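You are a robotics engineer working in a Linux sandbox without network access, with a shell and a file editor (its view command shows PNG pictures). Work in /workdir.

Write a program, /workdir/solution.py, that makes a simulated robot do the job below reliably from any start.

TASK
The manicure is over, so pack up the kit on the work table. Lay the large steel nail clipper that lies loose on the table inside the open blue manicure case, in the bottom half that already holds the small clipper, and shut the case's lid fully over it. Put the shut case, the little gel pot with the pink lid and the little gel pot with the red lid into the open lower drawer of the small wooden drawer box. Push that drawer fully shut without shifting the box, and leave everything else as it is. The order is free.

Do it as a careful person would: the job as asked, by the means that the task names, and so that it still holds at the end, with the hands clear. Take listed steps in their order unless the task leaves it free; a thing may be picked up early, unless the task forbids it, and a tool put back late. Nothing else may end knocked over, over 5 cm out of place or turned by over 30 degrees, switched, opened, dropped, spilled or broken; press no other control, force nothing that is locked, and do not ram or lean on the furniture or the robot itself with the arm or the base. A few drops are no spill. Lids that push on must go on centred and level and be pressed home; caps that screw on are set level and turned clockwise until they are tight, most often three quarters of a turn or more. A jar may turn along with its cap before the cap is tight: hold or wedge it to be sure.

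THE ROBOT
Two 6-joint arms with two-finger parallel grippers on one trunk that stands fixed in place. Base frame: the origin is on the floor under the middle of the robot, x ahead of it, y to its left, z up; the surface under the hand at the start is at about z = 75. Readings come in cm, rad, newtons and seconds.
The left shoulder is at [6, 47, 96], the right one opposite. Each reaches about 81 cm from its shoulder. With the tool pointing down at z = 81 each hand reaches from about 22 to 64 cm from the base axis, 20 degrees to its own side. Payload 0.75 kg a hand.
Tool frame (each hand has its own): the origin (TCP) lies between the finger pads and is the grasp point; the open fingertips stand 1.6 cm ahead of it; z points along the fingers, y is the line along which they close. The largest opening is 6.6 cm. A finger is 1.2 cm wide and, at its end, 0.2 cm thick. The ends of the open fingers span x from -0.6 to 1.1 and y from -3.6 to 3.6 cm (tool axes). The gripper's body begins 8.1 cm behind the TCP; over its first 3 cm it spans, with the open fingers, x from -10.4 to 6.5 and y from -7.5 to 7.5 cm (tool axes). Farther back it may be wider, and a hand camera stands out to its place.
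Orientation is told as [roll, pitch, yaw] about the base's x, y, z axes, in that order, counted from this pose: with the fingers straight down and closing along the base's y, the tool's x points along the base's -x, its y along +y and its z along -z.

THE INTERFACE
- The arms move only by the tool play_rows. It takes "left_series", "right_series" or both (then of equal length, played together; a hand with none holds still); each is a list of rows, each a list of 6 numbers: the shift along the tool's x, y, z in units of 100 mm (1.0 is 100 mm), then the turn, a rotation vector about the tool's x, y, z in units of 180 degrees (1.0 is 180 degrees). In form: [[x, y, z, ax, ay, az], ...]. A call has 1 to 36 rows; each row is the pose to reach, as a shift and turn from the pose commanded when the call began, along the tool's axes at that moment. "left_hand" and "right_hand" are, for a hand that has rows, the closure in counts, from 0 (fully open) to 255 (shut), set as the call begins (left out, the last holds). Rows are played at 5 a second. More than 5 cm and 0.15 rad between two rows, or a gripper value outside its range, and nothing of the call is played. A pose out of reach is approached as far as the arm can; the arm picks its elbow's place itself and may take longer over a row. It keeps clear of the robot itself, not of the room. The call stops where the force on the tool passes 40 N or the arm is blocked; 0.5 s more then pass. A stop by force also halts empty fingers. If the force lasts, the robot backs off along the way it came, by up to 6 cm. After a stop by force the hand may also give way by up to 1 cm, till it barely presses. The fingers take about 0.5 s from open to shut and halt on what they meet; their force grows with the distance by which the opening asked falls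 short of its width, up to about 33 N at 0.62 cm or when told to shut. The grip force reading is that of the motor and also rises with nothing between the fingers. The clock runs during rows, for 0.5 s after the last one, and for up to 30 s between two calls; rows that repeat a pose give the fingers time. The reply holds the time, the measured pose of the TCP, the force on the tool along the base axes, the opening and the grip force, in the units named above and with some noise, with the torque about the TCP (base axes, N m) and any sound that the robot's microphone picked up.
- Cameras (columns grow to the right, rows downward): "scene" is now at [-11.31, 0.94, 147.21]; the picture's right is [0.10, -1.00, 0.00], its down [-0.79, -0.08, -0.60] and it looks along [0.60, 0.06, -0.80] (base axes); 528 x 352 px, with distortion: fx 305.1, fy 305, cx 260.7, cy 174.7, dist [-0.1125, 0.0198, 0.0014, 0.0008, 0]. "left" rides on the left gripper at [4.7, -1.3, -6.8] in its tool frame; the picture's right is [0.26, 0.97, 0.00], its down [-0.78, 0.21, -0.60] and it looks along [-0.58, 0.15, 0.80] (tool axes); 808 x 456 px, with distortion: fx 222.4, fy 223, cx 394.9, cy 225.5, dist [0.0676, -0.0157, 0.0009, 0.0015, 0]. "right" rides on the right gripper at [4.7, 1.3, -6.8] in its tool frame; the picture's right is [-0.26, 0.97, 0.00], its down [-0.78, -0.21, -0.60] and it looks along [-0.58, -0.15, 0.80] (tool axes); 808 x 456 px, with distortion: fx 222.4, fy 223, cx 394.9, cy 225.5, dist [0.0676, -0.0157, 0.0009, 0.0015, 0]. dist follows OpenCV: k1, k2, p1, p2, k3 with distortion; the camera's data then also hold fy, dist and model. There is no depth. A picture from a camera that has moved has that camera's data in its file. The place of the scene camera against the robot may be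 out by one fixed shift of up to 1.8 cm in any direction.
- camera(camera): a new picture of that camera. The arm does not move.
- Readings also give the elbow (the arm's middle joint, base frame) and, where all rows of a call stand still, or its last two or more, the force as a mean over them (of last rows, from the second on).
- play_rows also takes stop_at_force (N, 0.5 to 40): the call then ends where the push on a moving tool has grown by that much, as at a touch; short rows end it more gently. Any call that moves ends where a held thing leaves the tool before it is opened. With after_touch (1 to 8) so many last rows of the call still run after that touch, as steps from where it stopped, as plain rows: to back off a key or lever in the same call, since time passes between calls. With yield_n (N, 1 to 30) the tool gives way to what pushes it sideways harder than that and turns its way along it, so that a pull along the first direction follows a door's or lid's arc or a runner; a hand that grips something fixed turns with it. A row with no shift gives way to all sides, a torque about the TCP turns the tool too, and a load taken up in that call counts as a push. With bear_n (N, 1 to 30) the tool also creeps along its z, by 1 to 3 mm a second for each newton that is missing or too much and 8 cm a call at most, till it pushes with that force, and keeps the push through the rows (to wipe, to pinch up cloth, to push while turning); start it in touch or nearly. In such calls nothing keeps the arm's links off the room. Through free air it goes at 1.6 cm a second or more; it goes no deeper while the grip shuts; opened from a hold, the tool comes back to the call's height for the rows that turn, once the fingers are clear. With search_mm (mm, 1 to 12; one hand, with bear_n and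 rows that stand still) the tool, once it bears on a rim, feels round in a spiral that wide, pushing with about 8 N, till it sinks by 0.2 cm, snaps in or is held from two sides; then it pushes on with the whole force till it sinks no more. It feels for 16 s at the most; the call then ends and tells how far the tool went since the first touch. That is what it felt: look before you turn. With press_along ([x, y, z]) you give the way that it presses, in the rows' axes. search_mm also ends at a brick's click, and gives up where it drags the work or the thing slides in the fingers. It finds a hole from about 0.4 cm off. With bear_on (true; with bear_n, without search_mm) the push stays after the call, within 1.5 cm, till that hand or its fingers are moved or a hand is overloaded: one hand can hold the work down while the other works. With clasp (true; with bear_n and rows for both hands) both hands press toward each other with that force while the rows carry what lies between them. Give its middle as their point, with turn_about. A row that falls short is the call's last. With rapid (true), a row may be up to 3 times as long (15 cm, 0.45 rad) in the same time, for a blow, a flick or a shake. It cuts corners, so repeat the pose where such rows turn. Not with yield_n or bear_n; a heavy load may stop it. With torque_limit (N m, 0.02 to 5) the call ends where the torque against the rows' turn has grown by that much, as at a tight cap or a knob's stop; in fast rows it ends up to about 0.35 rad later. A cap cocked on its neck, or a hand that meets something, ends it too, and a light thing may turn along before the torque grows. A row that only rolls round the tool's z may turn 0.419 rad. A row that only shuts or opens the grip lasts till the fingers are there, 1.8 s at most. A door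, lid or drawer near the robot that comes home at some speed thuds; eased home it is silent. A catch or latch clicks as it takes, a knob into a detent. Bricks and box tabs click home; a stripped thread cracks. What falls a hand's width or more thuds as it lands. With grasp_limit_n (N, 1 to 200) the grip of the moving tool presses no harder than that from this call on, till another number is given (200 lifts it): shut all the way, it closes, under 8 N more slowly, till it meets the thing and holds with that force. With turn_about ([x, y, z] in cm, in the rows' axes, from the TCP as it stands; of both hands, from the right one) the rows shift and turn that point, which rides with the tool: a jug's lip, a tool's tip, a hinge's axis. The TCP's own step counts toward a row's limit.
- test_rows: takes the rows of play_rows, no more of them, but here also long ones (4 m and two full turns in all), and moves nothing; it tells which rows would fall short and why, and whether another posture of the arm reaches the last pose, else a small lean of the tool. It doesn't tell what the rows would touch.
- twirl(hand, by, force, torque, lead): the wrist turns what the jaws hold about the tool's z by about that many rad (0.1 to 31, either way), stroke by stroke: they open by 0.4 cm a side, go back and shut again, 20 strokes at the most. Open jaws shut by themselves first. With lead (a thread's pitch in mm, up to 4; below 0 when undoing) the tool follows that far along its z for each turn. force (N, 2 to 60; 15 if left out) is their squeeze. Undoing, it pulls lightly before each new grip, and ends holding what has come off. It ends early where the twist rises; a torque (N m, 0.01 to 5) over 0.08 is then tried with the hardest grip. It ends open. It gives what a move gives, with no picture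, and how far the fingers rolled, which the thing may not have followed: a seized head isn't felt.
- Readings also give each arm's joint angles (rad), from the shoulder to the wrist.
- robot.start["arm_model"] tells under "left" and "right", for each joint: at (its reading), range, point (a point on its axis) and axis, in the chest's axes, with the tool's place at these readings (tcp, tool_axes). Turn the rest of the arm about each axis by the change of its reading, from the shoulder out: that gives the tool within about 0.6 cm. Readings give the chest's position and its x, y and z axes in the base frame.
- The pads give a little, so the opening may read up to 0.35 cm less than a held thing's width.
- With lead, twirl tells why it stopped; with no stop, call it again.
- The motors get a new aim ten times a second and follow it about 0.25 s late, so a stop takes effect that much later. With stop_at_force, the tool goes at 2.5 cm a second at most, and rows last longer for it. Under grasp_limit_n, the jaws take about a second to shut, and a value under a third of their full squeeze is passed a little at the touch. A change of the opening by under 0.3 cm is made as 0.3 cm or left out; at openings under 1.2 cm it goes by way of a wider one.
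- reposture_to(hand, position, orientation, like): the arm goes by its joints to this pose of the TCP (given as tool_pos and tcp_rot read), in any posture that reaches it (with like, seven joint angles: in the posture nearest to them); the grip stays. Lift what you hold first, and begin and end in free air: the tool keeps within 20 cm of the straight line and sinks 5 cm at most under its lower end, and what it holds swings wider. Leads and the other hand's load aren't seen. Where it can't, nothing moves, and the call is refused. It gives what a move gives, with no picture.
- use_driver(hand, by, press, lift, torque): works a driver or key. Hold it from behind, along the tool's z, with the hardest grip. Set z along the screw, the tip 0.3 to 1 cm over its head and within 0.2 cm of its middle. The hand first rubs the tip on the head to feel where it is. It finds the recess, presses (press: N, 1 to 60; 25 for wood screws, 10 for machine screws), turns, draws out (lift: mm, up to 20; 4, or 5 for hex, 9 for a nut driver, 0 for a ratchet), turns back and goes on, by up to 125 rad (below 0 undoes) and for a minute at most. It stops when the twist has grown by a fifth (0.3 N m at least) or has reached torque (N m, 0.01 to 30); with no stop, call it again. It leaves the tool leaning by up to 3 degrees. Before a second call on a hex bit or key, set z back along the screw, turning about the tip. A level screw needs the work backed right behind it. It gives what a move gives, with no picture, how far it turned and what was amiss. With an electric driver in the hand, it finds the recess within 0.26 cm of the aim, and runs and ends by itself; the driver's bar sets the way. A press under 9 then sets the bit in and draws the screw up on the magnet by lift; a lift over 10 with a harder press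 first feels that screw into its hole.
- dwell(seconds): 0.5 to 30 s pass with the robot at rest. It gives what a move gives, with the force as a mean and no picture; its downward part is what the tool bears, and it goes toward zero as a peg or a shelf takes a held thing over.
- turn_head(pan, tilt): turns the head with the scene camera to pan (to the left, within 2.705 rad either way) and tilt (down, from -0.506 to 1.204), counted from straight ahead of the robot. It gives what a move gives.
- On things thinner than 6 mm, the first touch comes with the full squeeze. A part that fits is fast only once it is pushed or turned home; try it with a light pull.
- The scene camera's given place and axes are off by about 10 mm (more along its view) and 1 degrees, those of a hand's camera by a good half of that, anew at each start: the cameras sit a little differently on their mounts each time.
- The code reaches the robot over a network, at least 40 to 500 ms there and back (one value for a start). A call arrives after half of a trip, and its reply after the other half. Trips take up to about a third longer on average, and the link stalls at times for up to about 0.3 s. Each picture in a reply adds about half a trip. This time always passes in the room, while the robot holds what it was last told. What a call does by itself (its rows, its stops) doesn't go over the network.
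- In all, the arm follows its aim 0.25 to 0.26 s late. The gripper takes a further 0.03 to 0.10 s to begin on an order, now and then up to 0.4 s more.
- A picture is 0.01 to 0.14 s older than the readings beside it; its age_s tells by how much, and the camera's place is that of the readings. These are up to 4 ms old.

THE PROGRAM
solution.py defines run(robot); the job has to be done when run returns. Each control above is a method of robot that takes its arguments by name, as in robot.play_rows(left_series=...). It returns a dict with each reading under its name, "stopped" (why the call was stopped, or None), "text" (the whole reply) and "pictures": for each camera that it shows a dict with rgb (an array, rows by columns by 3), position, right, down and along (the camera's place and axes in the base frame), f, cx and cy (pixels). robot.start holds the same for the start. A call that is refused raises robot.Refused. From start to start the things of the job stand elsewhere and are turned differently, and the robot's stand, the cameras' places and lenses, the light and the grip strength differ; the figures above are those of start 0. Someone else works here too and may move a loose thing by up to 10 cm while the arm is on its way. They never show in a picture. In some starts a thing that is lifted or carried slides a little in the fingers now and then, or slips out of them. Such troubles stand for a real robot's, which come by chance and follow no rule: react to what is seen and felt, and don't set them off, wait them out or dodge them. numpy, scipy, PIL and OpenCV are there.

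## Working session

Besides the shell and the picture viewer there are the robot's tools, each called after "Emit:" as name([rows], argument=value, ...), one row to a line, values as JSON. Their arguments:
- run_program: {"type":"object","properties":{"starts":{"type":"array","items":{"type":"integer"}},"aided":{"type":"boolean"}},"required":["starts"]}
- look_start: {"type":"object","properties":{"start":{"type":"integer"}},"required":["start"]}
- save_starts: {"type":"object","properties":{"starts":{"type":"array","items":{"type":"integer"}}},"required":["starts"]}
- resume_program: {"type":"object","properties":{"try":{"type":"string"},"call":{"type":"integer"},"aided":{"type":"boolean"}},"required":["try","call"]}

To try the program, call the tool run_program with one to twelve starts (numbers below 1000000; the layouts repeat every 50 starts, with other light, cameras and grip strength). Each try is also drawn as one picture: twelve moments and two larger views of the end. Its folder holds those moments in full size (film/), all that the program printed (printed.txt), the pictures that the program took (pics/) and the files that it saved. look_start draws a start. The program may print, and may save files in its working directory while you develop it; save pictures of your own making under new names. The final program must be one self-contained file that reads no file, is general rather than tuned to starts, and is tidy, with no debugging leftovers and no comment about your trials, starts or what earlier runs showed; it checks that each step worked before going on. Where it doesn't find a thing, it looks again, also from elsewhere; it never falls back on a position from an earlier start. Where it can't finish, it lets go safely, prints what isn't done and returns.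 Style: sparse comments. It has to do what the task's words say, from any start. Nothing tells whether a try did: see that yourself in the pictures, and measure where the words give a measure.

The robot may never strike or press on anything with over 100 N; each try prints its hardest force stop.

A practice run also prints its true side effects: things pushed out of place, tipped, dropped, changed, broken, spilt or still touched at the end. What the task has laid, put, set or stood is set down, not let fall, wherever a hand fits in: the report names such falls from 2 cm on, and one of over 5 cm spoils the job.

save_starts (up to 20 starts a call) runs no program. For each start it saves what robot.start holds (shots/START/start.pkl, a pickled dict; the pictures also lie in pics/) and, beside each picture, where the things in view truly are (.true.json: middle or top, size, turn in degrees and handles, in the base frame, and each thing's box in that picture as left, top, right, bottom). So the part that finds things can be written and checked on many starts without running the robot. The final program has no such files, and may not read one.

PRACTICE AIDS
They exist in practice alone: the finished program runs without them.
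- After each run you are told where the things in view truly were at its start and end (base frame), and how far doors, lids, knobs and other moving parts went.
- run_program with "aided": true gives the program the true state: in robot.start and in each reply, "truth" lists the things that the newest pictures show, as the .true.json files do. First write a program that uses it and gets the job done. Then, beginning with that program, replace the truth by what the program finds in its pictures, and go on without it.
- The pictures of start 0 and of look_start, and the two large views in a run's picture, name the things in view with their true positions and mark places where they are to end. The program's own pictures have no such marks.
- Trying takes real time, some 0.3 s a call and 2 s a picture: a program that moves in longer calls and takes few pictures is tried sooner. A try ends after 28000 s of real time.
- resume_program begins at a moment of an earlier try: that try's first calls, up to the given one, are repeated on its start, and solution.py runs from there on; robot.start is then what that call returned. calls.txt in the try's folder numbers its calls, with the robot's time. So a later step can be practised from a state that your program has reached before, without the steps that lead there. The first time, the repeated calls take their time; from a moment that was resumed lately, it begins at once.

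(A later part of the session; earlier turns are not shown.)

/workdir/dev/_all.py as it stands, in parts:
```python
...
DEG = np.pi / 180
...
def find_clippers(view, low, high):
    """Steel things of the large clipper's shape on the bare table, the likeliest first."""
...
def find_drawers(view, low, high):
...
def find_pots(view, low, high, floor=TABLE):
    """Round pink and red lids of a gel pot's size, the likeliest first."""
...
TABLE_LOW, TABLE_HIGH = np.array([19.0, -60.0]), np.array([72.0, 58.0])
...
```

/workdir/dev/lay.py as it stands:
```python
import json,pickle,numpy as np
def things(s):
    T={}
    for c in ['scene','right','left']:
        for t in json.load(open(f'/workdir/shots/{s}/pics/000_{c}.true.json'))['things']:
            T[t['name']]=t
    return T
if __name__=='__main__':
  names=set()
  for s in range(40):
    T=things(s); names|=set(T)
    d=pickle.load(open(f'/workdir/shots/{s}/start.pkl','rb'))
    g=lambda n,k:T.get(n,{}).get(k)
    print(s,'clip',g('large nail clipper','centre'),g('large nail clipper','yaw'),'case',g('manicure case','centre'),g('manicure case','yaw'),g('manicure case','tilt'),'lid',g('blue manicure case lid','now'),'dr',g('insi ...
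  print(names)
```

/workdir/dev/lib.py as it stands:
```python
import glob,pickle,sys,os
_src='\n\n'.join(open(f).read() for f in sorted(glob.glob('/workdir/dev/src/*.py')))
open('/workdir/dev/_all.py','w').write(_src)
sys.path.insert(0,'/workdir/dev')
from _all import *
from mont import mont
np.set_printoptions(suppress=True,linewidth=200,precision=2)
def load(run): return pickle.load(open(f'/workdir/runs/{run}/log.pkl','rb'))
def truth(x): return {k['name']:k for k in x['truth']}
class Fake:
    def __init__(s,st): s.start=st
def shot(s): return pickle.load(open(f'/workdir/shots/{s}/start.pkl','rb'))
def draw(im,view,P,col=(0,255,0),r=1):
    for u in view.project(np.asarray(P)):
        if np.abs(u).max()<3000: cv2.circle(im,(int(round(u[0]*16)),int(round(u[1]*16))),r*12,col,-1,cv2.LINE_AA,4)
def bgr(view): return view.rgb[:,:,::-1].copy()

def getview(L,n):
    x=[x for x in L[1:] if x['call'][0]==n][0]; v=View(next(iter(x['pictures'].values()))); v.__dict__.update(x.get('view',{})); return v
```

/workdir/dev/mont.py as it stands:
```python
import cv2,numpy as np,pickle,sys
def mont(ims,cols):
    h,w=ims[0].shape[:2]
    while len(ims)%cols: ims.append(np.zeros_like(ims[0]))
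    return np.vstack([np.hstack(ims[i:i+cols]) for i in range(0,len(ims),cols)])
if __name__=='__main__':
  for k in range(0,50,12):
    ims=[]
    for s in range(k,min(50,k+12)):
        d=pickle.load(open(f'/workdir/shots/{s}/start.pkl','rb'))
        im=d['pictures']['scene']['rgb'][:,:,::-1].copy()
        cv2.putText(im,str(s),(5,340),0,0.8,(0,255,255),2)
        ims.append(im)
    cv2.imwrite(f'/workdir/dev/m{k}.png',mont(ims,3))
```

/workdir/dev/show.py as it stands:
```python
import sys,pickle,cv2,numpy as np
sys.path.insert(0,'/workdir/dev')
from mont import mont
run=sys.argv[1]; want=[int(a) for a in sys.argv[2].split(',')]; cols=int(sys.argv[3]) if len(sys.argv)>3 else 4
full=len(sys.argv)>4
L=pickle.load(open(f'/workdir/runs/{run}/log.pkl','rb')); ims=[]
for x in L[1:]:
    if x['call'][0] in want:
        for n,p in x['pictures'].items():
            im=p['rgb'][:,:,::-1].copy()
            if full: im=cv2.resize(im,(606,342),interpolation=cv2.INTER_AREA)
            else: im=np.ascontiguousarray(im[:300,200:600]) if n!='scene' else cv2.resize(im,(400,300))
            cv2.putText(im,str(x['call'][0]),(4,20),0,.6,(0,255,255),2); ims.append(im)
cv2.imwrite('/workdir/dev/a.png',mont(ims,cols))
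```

```bash
cd /workdir/dev && python3 show.py 017_start49 15,17,19,23,30,47 3 full; python3 -c "
from lay import *
import numpy as np
for s in (49,):
    T=things(s); c=np.array(T['inside of the drawer box lower drawer']['top'][:2])
    for n,t in T.items():
        p=t.get('centre') or t.get('top'); print(n, np.round(np.array(p[:2])-c,1), p[2], t.get('size'), t.get('yaw'))
"
```

```text
large nail clipper [-13.5 -45.3] 75.1 [5.2, 1.3, 0.2] 101.0
manicure case [ -6.5 -44.1] 75.7 [10.5, 6.0, 1.0] -71.0
blue manicure case lid [ -2.5 -42.8] 79.1 None None
inside of the drawer box lower drawer [0. 0.] 76.6 [20.8, 12.0] -90.0
pink gel pot [-7.8 22. ] 76.0 [3.8, 3.8, 2.1] -90.0
red gel pot [-17.8  20. ] 76.0 [3.8, 3.8, 2.1] -90.0
drawer box lower drawer [-0.3  0. ] 77.8 None None
blue set ear pick elastic [ -2.7 -42.6] 79.9 None None
blue set tweezers elastic [ -2.8 -42.7] 78.8 None None
blue set file elastic [ -3.  -42.7] 77.5 None None
blue set small clipper elastic [ -5.7 -42.3] 75.7 None None
blue set small nail clipper lever [ -5.5 -42.7] 75.8 None None
blue set large clipper elastic [ -8.3 -43.2] 75.6 None None
blue set small nail clipper jaw [ -5.6 -42.6] 75.7 None None
blue set spare elastic [ -6.9 -42.7] 75.5 None None
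small nail clipper [ -5.8 -42.2] 75.5 [4.8, 1.0, 0.2] -71.0
```

View /workdir/dev/a.png

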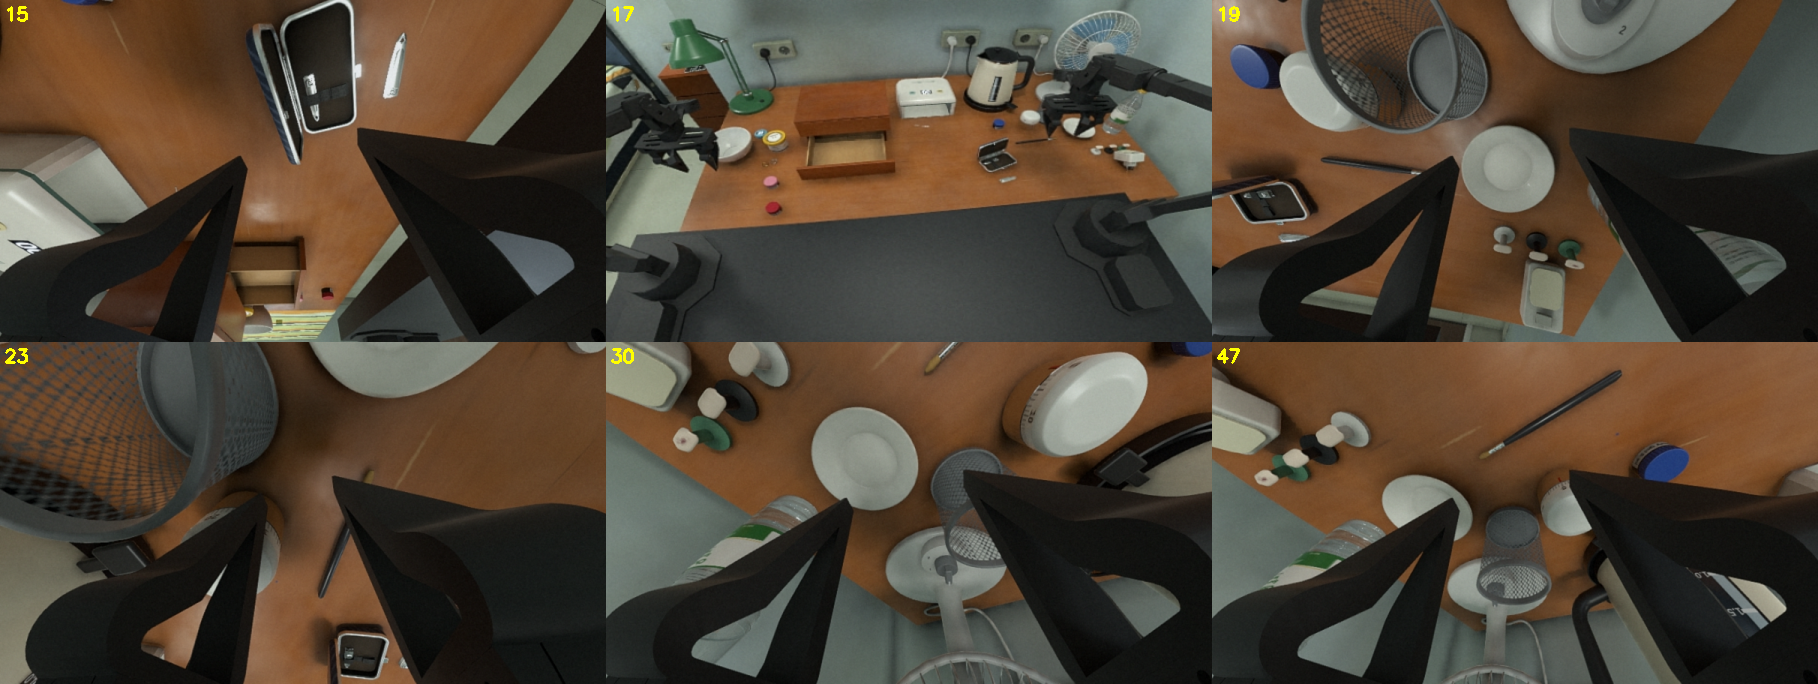

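```bash
cd /workdir/dev && python3 -c "
from lay import *
import numpy as np
np.set_printoptions(suppress=True,linewidth=200,precision=1)
R=[]
for s in range(50):
    T=things(s); 
    try: c=np.array(T['inside of the drawer box lower drawer']['top'][:2])+[7.2,0]
    except KeyError: print(s,'nodrawer'); continue
    g=lambda n:(np.array(T[n]['centre'][:2])-c,T[n]['yaw']) if n in T else (np.array([np.nan]*2),0)
    a,b=g('large nail clipper'),g('manicure case')
    print(s,c,T['inside of the drawer box lower drawer']['yaw'],'clip',a[0],a[1],'case',b[0],b[1],'d %.1f'%np.linalg.norm(a[0]-b[0]))
"; ls /workdir/runs/017_start49; ls /workdir/runs | wc -l
```

```text
0 [57. 10.] -90.0 clip [ -2.4 -44.8] -179.0 case [-12.3 -44.9] 39.0 d 9.9
1 [52. 15.] -90.0 clip [ -8.  -48.6] 159.0 case [ -8.2 -25.9] 32.0 d 22.7
2 [52. 20.] -90.0 clip [-26.9 -43. ] 47.0 case [ -5.5 -35.4] -175.0 d 22.7
3 [57. 10.] -90.0 clip [-23.7 -39.8] 129.0 case [-11.4 -28. ] 50.0 d 17.0
4 [52. 20.] -90.0 clip [nan nan] 0 case [-24.8 -23.6] 170.0 d nan
5 [52. 10.] -90.0 clip [-17.3 -49.7] 95.0 case [ -5.7 -35.6] 7.0 d 18.3
6 [52. 20.] -90.0 clip [-26.3 -46.6] -35.0 case [-10.3 -30.2] -73.0 d 22.9
7 [57. 15.] -90.0 clip [-21.5 -49.3] -13.0 case [-17.9 -40. ] 34.0 d 10.0
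8 [57. 20.] -90.0 clip [nan nan] 0 case [-18.1 -34.5] 74.0 d nan
9 [47. 15.] -90.0 clip [-18.4 -42.9] -142.0 case [ -6.2 -38.7] -2.0 d 12.9
10 [52. 10.] -90.0 clip [-17.8 -36. ] -20.0 case [ -4.3 -31.1] -79.0 d 14.4
11 [52. 15.] -90.0 clip [-12.  -39.6] 121.0 case [-26.8 -34.8] -147.0 d 15.6
12 [57. 15.] -90.0 clip [-22.5 -44.7] -99.0 case [ -5.4 -24.8] 37.0 d 26.2
13 [47. 10.] -90.0 clip [ -2.9 -35.9] -23.0 case [-11.6 -36. ] -101.0 d 8.7
14 [52. 15.] -90.0 clip [-15.8 -46.6] 174.0 case [-15.  -27.9] 31.0 d 18.7
15 [52. 15.] -90.0 clip [nan nan] 0 case [ -7.6 -14.3] 174.0 d nan
16 [57. 15.] -90.0 clip [-17.3 -58.5] -73.0 case [-17.4 -37.3] 34.0 d 21.2
17 [47. 15.] -90.0 clip [-16.5 -57.1] -39.0 case [-16.2 -33.1] 164.0 d 24.0
18 [52. 15.] -90.0 clip [-14.8 -49.1] 174.0 case [ -5.4 -32.5] -72.0 d 19.1
19 [57. 10.] -90.0 clip [ -2.3 -41.4] -2.0 case [ -3.8 -27.4] 172.0 d 14.1
20 [52. 15.] -90.0 clip [-15.6 -52.9] -177.0 case [ -8.3 -17.9] 151.0 d 35.8
21 [52. 10.] -90.0 clip [ -6.9 -42.2] 173.0 case [-23.1 -39.6] -111.0 d 16.4
22 [52. 10.] -90.0 clip [-19.1 -32.1] -92.0 case [ -1.8 -21.4] -142.0 d 20.3
23 [57. 10.] -90.0 clip [ -0.5 -37.5] 25.0 case [-19.5 -36.1] 96.0 d 19.1
24 [57. 15.] -90.0 clip [nan nan] 0 case [ -8.6 -20.8] -49.0 d nan
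25 [62. 15.] -90.0 clip [-24.4 -46.1] -61.0 case [-28.3 -36. ] -87.0 d 10.8
26 [52. 15.] -90.0 clip [-10.9 -44.2] 11.0 case [-24.7 -21.7] -156.0 d 26.4
27 [52. 15.] -90.0 clip [-10.8 -41.1] 146.0 case [ -2.7 -19.3] -178.0 d 23.3
28 [47. 20.] -90.0 clip [ -9.1 -51.9] 69.0 case [-11.4 -19.6] 127.0 d 32.4
29 [52. 20.] -90.0 clip [ -8.6 -50. ] -105.0 case [-16.  -34.4] 135.0 d 17.3
30 [52. 10.] -90.0 clip [ -5.7 -45.4] -96.0 case [ -7.  -25.6] -119.0 d 19.8
31 [57. 20.] -90.0 clip [-14.4 -55.4] 92.0 case [ -3.8 -26. ] 124.0 d 31.3
32 [52. 15.] -90.0 clip [ -7.4 -44.3] -27.0 case [ -3.8 -29. ] -70.0 d 15.7
33 [57. 10.] -90.0 clip [-19.4 -50.1] -38.0 case [-19.6 -37. ] 28.0 d 13.1
34 [52. 15.] -90.0 clip [-15.9 -57.3] -28.0 case [-20.8 -22.5] -164.0 d 35.1
35 [52. 20.] -90.0 clip [nan nan] 0 case [ -2.1 -29.9] 169.0 d nan
36 [52. 15.] -90.0 clip [-10.3 -58. ] 99.0 case [ -5.2 -31.7] -9.0 d 26.8
37 [57. 15.] -90.0 clip [-12.9 -29.9] 38.0 case [-16.2 -19.8] 43.0 d 10.6
38 [52. 10.] -90.0 clip [ -2.8 -35.6] 102.0 case [-13.4 -24.4] -92.0 d 15.4
39 [47. 15.] -90.0 clip [-24.3 -51. ] 168.0 case [-10.7 -38. ] 154.0 d 18.8
40 [57. 15.] -90.0 clip [nan nan] 0 case [-19.2 -23.5] -60.0 d nan
41 [52. 15.] -90.0 clip [-11.5 -32.6] -56.0 case [ -1.2 -31.4] 122.0 d 10.4
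42 [57. 15.] -90.0 clip [-15.1 -54. ] -95.0 case [ -8.8 -35. ] 55.0 d 20.0
43 [52. 15.] -90.0 clip [-26.5 -37.2] -10.0 case [-19.  -18.4] -177.0 d 20.2
44 [67. 20.] -90.0 clip [nan nan] 0 case [-26.8 -32.7] 15.0 d nan
45 [62. 15.] -90.0 clip [ -2.7 -34.5] 128.0 case [-28.8 -25.4] -131.0 d 27.6
46 [47. 15.] -90.0 clip [nan nan] 0 case [ -4.5 -39.4] 15.0 d nan
47 [52. 10.] -90.0 clip [-22.7 -42.6] -58.0 case [ -0.6 -31.6] 28.0 d 24.7
48 [52. 15.] -90.0 clip [ -6.2 -48.5] 138.0 case [-14.8 -34.4] -99.0 d 16.5
49 [52. 10.] -90.0 clip [-20.7 -45.3] 101.0 case [-13.7 -44.1] -71.0 d 7.1
calls.txt
film
film.png
log.pkl
out.txt
pics
printed.txt
solution.py
39
```

```bash
cd /workdir/dev && cat > t30.py <<'E'
from lib import *
import sys,re
for d in sorted(glob.glob('/workdir/runs/01[3-7]*')):
    run=d.split('/')[-1]
    try: L=load(run)
    except Exception: continue
    T={}
    first=None
    for x in L:
        if 'truth' in x:
            t=truth(x)
            if first is None and 'large nail clipper' in t: first=np.array(t['large nail clipper']['centre'][:2])
    dr=np.array(truth(L[0])['inside of the drawer box lower drawer']['top'][:2])+[7.2,0]
    m=re.search(r'(\d+) camera right\n  = sight_case',open(d+'/out.txt').read())
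    out=[]
    sc=[x['call'][0] for x in L[1:] if 'scene' in x.get('pictures',{})]
    for n in [sc[0],int(m.group(1))]:
        v=getview(L,n)
        if v.tool is None: lo,hi=TABLE_LOW,TABLE_HIGH
        else: lo,hi=v.tcp[:2]-20,v.tcp[:2]+20
        cs=find_clippers(v,lo,hi)[:4]
        out.append(' '.join(('*' if np.linalg.norm(c.xy-first)<4 else str(np.round(c.xy-dr).astype(int)))+'%.2f'%c.score for c in cs if c.score>.03))
    print(run,np.round(first-dr),'|',' | '.join(out))
E
python3 t30.py; grep -h "= sight_clipper" /workdir/runs/01[3-6]*/out.txt /workdir/runs/017_start{25,41,44,45,46,47}/out.txt | awk '{print $NF}' | sort | uniq -c
```

```text
      1 0.80)
      1 0.82)
      1 0.83)
      1 0.84)
      1 0.85)
      2 0.86)
      6 0.88)
      7 0.89)
      6 0.90)
      5 0.91)
      1 0.92)
      2 0.93)
     10 0.94)
      2 0.95)
      9 0.96)
     10 0.97)
      3 0.98)
     22 NoneTraceback (most recent call last):
  File "/workdir/dev/t30.py", line 17, in <module>
    for n in [sc[0],int(m.group(1))]:
                        ^^^^^^^
AttributeError: 'NoneType' object has no attribute 'group'
```

```bash
cd /workdir/dev && sed -i 's/    out=\[\]/    if not m or first is None: continue\n    out=[]/' t30.py && python3 t30.py
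```

```text
014_start13 [ -3. -36.] | [-12 -35]0.44 [ 18 -48]0.25 [ 30 -67]0.14 [ 3 24]0.06 | [-18  36]0.64 [-33 -23]0.05 [ 23 -42]0.05 [-18 -22]0.03
014_start2 [-27. -43.] | *0.73 [ 8 -8]0.30 [ -1 -32]0.12 [ -7 -79]0.07 | *0.88 [-38  40]0.31
014_start3 [-24. -40.] | *0.94 [ -4 -30]0.33 [ 20 -61]0.15 [-3 43]0.13 | [-15  45]0.77 [  6 -25]0.11
014_start44 [-23. -54.] | *0.88 [-20 -29]0.43 [-31 -35]0.35 [-18  33]0.09 | [ 8 26]0.41 *0.34 [  0 -61]0.12 [-25 -22]0.10
015_start13 [ -3. -36.] | [ 3 23]0.81 [-12 -35]0.46 [ 18 -48]0.16 [ 30 -67]0.15 | 
015_start15 [-12. -52.] | *0.89 [ -2 -14]0.86 | 
015_start20 [-16. -53.] | [-11 -17]0.92 *0.76 [ -1 -25]0.62 [ -1 -21]0.48 | [  8 -25]0.50 [-12   2]0.43 [-11 -19]0.11
015_start24 [-11. -54.] | *0.83 [-10 -18]0.12 [  0 -22]0.06 [-7 37]0.03 | [ 14 -19]0.39 [  4 -16]0.08 [-2 -9]0.04
015_start31 [-14. -55.] | *0.82 [20 37]0.43 [-15 -85]0.36 [-11 -81]0.04 | [  6 -26]0.34 [  0 -49]0.03
015_start9 [-18. -43.] | [ 2 24]0.81 *0.79 [ -5 -40]0.31 [ -9 -38]0.26 | *0.66 [-13 -33]0.65
016_start15 [-12. -52.] | *0.88 [-12 -16]0.34 [ -1 -18]0.09 | 
016_start20 [-16. -53.] | *0.76 [ -1 -25]0.57 [ -1 -21]0.55 [-11 -80]0.11 | [-12   2]0.54 [  8 -25]0.46 [-11 -19]0.10
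016_start22 [-19. -32.] | *0.83 [ -5 -21]0.30 [ 15 -47]0.19 [-2 43]0.10 | 
016_start24 [-11. -54.] | [ 3 24]0.86 *0.78 [ -8 -22]0.15 [ 20 -58]0.04 | 
016_start31 [-14. -55.] | *0.88 [-15 -85]0.50 [20 37]0.48 [-11 -81]0.03 | [  6 -27]0.36
016_start32 [ -7. -44.] | *0.93 [-5 38]0.11 [ -2 -25]0.03 | 
017_start25 [-24. -46.] | *0.86 [-13  36]0.33 [-35 -71]0.29 [-10  36]0.04 | 
017_start39 [-24. -51.] | [ 2 22]0.75 [ -5 -46]0.72 *0.29 [ -8 -38]0.26 | *0.83
017_start41 [-12. -33.] | *0.99 [ 1 23]0.25 [  2 -41]0.12 [ -4 -30]0.07 | [ -8 -29]0.48 *0.46
017_start44 [-23. -54.] | *0.88 [-25 -36]0.75 [-31 -36]0.73 [-20 -29]0.43 | *0.56
017_start45 [ -3. -34.] | *0.68 [-30 -26]0.32 [-12  38]0.09 | 
017_start46 [-23. -32.] | *0.92 [ 28 -69]0.38 [19 45]0.36 [ -9 -42]0.34 | [ 17 -45]0.04
017_start47 [-23. -43.] | *0.87 [-2 43]0.11 [ 19 -62]0.04 [ 2 43]0.04 | 
017_start49 [-21. -45.] | [-16 -46]0.81 [  7 -75]0.72 [ 23 -49]0.21 [ -3 -48]0.16 | *0.85 [ 14 -34]0.38 [-10 -37]0.27
```

```bash
cd /workdir/dev && cat > t31.py <<'E'
from lib import *
import sys,re
for d in sorted(glob.glob('/workdir/runs/01[5-7]*')):
    run=d.split('/')[-1]
    L=load(run); first=None
    for x in L:
        if 'truth' in x:
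            t=truth(x)
            if first is None and 'large nail clipper' in t: first=np.array(t['large nail clipper']['centre'][:2])
    if first is None: continue
    T=truth(L[0])
    dr=np.array(T['inside of the drawer box lower drawer']['top'][:2])+[7.2,0]
    sc=[x['call'][0] for x in L[1:] if 'scene' in x.get('pictures',{})]
    v=getview(L,sc[0]); D=find_drawers(v,TABLE_LOW,TABLE_HIGH)[0]
    cs=[c for c in find_clippers(v,TABLE_LOW,TABLE_HIGH) if np.linalg.norm(c.xy-first)<7]
    ps=find_pots(v,TABLE_LOW,TABLE_HIGH); pt=np.array(T['red gel pot']['centre'][:2])
    ps=sorted(ps,key=lambda p:np.linalg.norm(p.xy-pt))
    print(run,'drawer err',D.xy-dr,'yaw %.1f'%(D.yaw/DEG),'clip err',cs[0].xy-first if cs else None,'after',cs[0].xy-first-(D.xy-dr) if cs else None,'pot',ps[0].xy-pt,ps[0].xy-pt-(D.xy-dr))
E
python3 t31.py
```

```text
015_start13 drawer err [ 1.1  -0.57] yaw -0.2 clip err [-4.19 -5.24] after [-5.29 -4.68] pot [ 1.51 -0.59] [ 0.4  -0.03]
015_start15 drawer err [-2.28 -0.1 ] yaw 0.8 clip err [ 0.5  -0.63] after [ 2.78 -0.53] pot [-0.85  0.33] [1.42 0.43]
015_start20 drawer err [-1.04 -1.88] yaw -0.1 clip err [ 0.94 -2.23] after [ 1.99 -0.35] pot [ 1.41 -0.05] [2.45 1.83]
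015_start24 drawer err [0.87 0.27] yaw 0.9 clip err [ 2.66 -0.7 ] after [ 1.79 -0.97] pot [1.43 0.08] [ 0.56 -0.2 ]
015_start31 drawer err [-2.81 -0.36] yaw -1.2 clip err [-1.41 -0.2 ] after [1.4  0.16] pot [-2.57 -1.01] [ 0.24 -0.65]
015_start9 drawer err [1.31 0.58] yaw 0.1 clip err [1.25 0.44] after [-0.07 -0.14] pot [1.23 0.02] [-0.08 -0.57]
016_start15 drawer err [-2.19 -0.09] yaw 0.7 clip err [ 0.43 -0.68] after [ 2.61 -0.59] pot [-0.8   0.35] [1.39 0.43]
016_start20 drawer err [-1.01 -1.83] yaw -0.1 clip err [ 0.93 -2.23] after [ 1.93 -0.4 ] pot [ 1.38 -0.08] [2.39 1.75]
016_start22 drawer err [1.05 0.1 ] yaw -1.0 clip err [0.03 1.31] after [-1.02  1.21] pot [1.68 1.33] [0.63 1.23]
016_start24 drawer err [0.91 0.26] yaw 0.8 clip err [ 2.63 -0.76] after [ 1.72 -1.01] pot [1.43 0.09] [ 0.52 -0.17]
016_start31 drawer err [-1.91  0.34] yaw 0.6 clip err [-1.42 -0.26] after [ 0.49 -0.6 ] pot [-2.55 -0.97] [-0.64 -1.31]
016_start32 drawer err [-2.22  0.37] yaw -0.1 clip err [-0.76 -0.4 ] after [ 1.46 -0.76] pot [-1.15  0.77] [1.07 0.4 ]
017_start25 drawer err [ 0.4  -0.98] yaw -0.8 clip err [ 0.79 -1.11] after [ 0.39 -0.13] pot [ 1.27 -0.79] [0.87 0.2 ]
017_start39 drawer err [ 1.32 -0.87] yaw -0.9 clip err [ 1.59 -0.52] after [0.26 0.35] pot [ 1.4  -1.56] [ 0.07 -0.69]
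017_start41 drawer err [-2.   -1.52] yaw -0.9 clip err [-1.04 -2.25] after [ 0.96 -0.73] pot [-0.51 -0.94] [1.48 0.58]
017_start44 drawer err [-2.11 -0.75] yaw 0.1 clip err [-0.06 -1.33] after [ 2.05 -0.58] pot [-0.24  0.5 ] [1.87 1.26]
017_start45 drawer err [-0.37  0.44] yaw 1.4 clip err [ 2.25 -0.03] after [ 2.62 -0.47] pot [0.72 0.76] [1.08 0.32]
017_start46 drawer err [-0.56 -1.29] yaw -0.7 clip err [-0.97 -1.79] after [-0.41 -0.5 ] pot [-0.32 -1.63] [ 0.24 -0.34]
017_start47 drawer err [-1.16 -1.23] yaw 0.2 clip err [ 0.96 -2.46] after [ 2.12 -1.23] pot [ 0.91 -0.52] [2.07 0.71]
017_start49 drawer err [2.29 0.61] yaw 1.3 clip err [ 5.04 -0.52] after [ 2.75 -1.12] pot [3.71 0.65] [1.42 0.04]
```

```bash
cd /workdir/dev && awk '/>> lay_clipper/{c++} c==1||c==6' /workdir/runs/017_start44/out.txt | cut -c1-190 | head -64; for s in 25 41 45 46 47; do grep -A22 ">> lay_clipper" /workdir/runs/017_start$s/out.txt | grep -B4 -A2 touch_down | cut -c1-150; done
```

```text
>> lay_clipper . Case([ 40.44 -13.13] yaw 16.4 lid 95 fl 75.0 s 0.77) Clipper([ 44.01 -34.56] yaw -24 s 0.94)
17 play r 10 25.0 [44.53, -34.71, 81.38] [ -1   0 -23] F [1 0 6] op 4.0
18 camera right
  = sight_clipper R[ 0.66 -0.89 -0.23] Clipper([ 43.96 -34.04] yaw -24 s 0.97)
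19 play r 3 26.4 [44.68, -34.41, 78.77] [ -1   0 -24] F [1 0 6] op 3.0
20 play r 2 27.4 [44.57, -34.28, 77.8] [ -1   0 -24] F [-2 -1  6] op 3.0
21 play r 1 28.1 [44.53, -34.32, 77.42] [ -1   1 -24] F [-5 -1  5] op 3.0
22 play r 1 28.9 [44.66, -34.3, 77.15] [ -1   0 -24] F [2 1 6] op 3.0
23 play r 1 29.7 [44.61, -34.3, 76.75] [ -1   0 -24] F [1 0 6] op 3.0
24 play r 1 30.5 [44.58, -34.33, 76.57] [ -1   0 -24] F [-7 -1 10] op 3.0
25 play r 2 31.5 [44.62, -34.31, 76.55] [ -1   0 -24] F [-10  -1  19] op 3.07
  = touch_down R[ 0.66 -0.89 -0.23] -0.33
26 play r 4 32.4 [44.59, -34.89, 76.53] [ -2   0 -25] F [1 0 0] op 1.15 stopped in row 1 (right hand): the force on the tool passed its limit at 48 N (the readings are from after the stop); 
      T e nail clipper [43.9, -34.5, 75.1] -28.0 0
!! lay_clipper Stopped('the right arm was stopped: stopped in row 1 (right hand): the force on the tool passed its limit at 48 N (the readings are from after the stop); the commanded pose is
>> let_go .
27 play r 4 34.0 [44.46, -34.9, 76.58] [ -2   1 -25] F [-3  0  1] op 2.37
28 play r 3 35.2 [44.73, -34.88, 78.22] [ -2   0 -25] F [ 3  0 -9] op 2.37
29 play r 6 37.0 [44.61, -34.8, 84.78] [ -2   0 -25] F [ 0  1 -8] op 2.37
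30 play r 3 38.2 [44.63, -34.81, 86.33] [ -2   0 -25] F [  1   1 -10] op 2.37
31 play r 10 40.8 [41.12, -13.06, 88.34] [-1  0 16] F [-12 -13  -1] op 6.59
32 camera right
  = sight_case R[ 0.87 -0.16 -0.18] Case([ 40.34 -13.34] yaw 16.4 lid 95 fl 75.0 s 0.77)
  = clipper_in_case None
33 play r 10 44.0 [44.37, -33.76, 88.0] [-1  0 19] F [15  7 -2] op 6.59
34 camera right
  = sight_clipper R[ 0.87 -0.16 -0.18] Clipper([ 43.77 -35.18] yaw -26 s 0.94)
>> lay_clipper . Case([ 40.33 -13.3 ] yaw 16.6 lid 95 fl 75.0 s 0.76) Clipper([ 43.46 -37.44] yaw -33 s 0.94)
107 play r 13 138.6 [44.16, -37.93, 81.22] [ -1  -1 -33] F [2 1 7] op 4.0
108 camera right
  = sight_clipper R[ 0.82 -0.15 -0.18] Clipper([ 43.38 -36.95] yaw -33 s 0.97)
109 play r 3 139.9 [43.96, -37.35, 78.8] [ -1   0 -33] F [0 0 6] op 3.0
110 play r 2 140.9 [43.99, -37.31, 77.9] [ -1   0 -33] F [2 1 6] op 3.0
111 play r 2 141.9 [44.02, -37.35, 77.45] [ -1  -1 -33] F [2 0 5] op 3.0
112 play r 1 142.7 [43.95, -37.37, 77.19] [ -1  -1 -33] F [2 1 6] op 3.0
113 play r 2 143.7 [44.42, -37.09, 77.02] [  0  -1 -33] F [-8 -1  5] op 3.0
114 play r 3 145.0 [44.15, -37.31, 76.58] [  0  -1 -33] F [1 0 8] op 3.0
115 play r 2 146.0 [44.22, -37.28, 76.59] [  0  -1 -33] F [-21  -5  15] op 3.11
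  = touch_down R[ 0.82 -0.15 -0.18] -0.24
116 play r 4 147.8 [44.51, -37.42, 76.56] [  0  -1 -33] F [-10  -4  12] op 1.15
      T e nail clipper [43.8, -37.0, 75.1] -35.0 2
117 play r 9 150.2 [44.64, -37.1, 86.44] [  0  -1 -33] F [  1   1 -10] op 1.15
      T e nail clipper [44.0, -36.5, 85.0] -35.0 2
118 play r 17 154.1 [41.45, -14.36, 85.09] [-1  0 16] F [-6 -6  4] op 1.15
      T e nail clipper [40.5, -14.4, 83.7] 15.0 1
119 camera right
  = sight_case R[ 0.99  0.06 -0.1 ] Case([ 40.2  -13.21] yaw 16.7 lid 95 fl 75.0 s 0.70)
120 play r 5 156.1 [41.85, -13.97, 79.95] [-1 -1 17] F [2 1 5] op 1.15
      T e nail clipper [40.9, -14.0, 78.6] 14.0 2
121 play r 3 157.3 [41.77, -14.06, 78.29] [-1 -1 17] F [2 1 5] op 1.15
      T e nail clipper [40.9, -14.1, 76.9] 15.0 2
122 play r 2 158.3 [41.66, -14.09, 77.91] [-1 -1 17] F [-6 -5  5] op 1.15
      T e nail clipper [40.8, -14.2, 76.5] 15.0 1
123 play r 1 159.2 [41.65, -14.03, 77.45] [-1 -1 17] F [-9 -8  5] op 1.15
      T e nail clipper [40.7, -14.1, 76.1] 15.0 1
124 play r 1 160.0 [41.82, -13.88, 77.34] [-1 -1 17] F [-4 -5  6] op 1.15
      T e nail clipper [40.9, -14.0, 76.0] 15.0 2
      T manicure case [40.2, -12.8, 75.5] 15.0 0
      T icure case lid [39.2, -8.9, 79.2] 92.3
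125 play r 2 161.0 [41.84, -13.87, 77.15] [-1 -1 17] F [-5 -5  8] op 1.15
      T e nail clipper [41.0, -14.0, 75.8] 15.0 4
126 play r 2 162.0 [41.83, -13.88, 76.97] [-1 -1 17] F [-7 -7  8] op 1.15
      T e nail clipper [41.0, -14.0, 75.8] 15.0 8
127 play r 3 163.2 [41.96, -13.78, 76.9] [-1 -2 17] F [ 4  6 17] op 1.15
22 play r 1 32.6 [37.7, -31.2, 77.13] [  1   3 121] F [2 2 6] op 3.01
23 play r 1 33.4 [37.75, -31.17, 76.86] [  1   3 121] F [-10  -6   6] op 3.01
24 play r 1 34.1 [37.84, -31.15, 76.62] [  1   3 121] F [-10  -6   8] op 2.98
25 play r 2 35.1 [37.89, -31.13, 76.61] [  1   3 121] F [-11  -7  19] op 2.88
  = touch_down R[ 2.72 -0.64 -0.27] -0.31
26 play r 4 36.6 [38.15, -30.96, 76.6] [  0   3 121] F [-8 -5 14] op 1.14
      T e nail clipper [38.0, -30.9, 75.1] -61.0 1
33 play r 2 69.9 [41.19, -17.03, 77.51] [  1  25 123] F [1 2 4] op 2.99
34 play r 1 70.9 [41.17, -16.98, 77.2] [  1  25 123] F [3 3 5] op 2.99
35 play r 1 71.9 [41.16, -16.99, 77.09] [  1  25 123] F [ 1  1 10] op 2.94
36 play r 2 73.0 [41.18, -16.97, 77.09] [  1  25 123] F [-5 -4 15] op 2.92
  = touch_down R[ 4.62 -1.21 -0.54] 0.16
37 play r 4 74.8 [41.39, -16.8, 77.04] [  0  25 123] F [-2  0 12] op 1.08
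      T e nail clipper [40.9, -17.4, 75.1] -56.0 0
21 play r 1 39.5 [58.67, -18.92, 77.23] [ -9   1 125] F [-8 -5  4] op 3.01
22 play r 1 40.6 [58.67, -18.88, 76.87] [ -8   1 126] F [-25 -15   3] op 3.01
23 play r 1 41.7 [58.74, -18.83, 76.83] [ -9   1 125] F [7 2 0] op 3.01
24 play r 2 43.1 [58.78, -18.82, 76.81] [ -9   1 125] F [13  6 12] op 3.06
  = touch_down R[ 0.97  0.89 -0.16] 0.02
25 play r 4 45.0 [58.67, -18.89, 76.72] [ -9   1 126] F [ 4  1 11] op 1.06
      T e nail clipper [59.2, -19.6, 75.1] 129.0 0
21 play r 2 32.0 [23.99, -17.33, 77.72] [  0 -14 159] F [0 1 6] op 3.01
22 play r 1 32.9 [23.93, -17.18, 77.48] [  0 -13 159] F [3 3 7] op 3.01
23 play r 2 34.0 [23.9, -17.26, 77.2] [  0 -13 159] F [-8 -8  9] op 2.97
24 play r 2 35.1 [23.93, -17.21, 77.19] [  0 -14 159] F [-12 -14  19] op 2.87
  = touch_down R[-3.45 -0.82 -0.45] 0.04
25 play r 4 36.8 [24.14, -16.89, 77.17] [ -1 -13 159] F [-5 -6 15] op 1.12
      T e nail clipper [24.5, -17.0, 75.1] 162.0 0
21 play r 2 33.6 [29.69, -32.75, 77.44] [  9  -9 124] F [0 1 6] op 3.0
22 play r 1 34.5 [29.72, -32.78, 77.04] [  9  -9 124] F [1 1 7] op 3.0
23 play r 1 35.5 [29.7, -32.76, 76.94] [  9  -9 124] F [ 0 -1 14] op 2.94
24 play r 2 36.6 [29.75, -32.74, 76.91] [  8  -8 124] F [-2 -3 27] op 2.84
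  = touch_down R[ 1.28 -0.18 -0.16] 0.06
25 play r 4 38.4 [30.06, -32.6, 76.76] [  8  -8 124] F [ 2 -1 21] op 1.1
      T e nail clipper [29.7, -32.4, 75.1] -59.0 1
```

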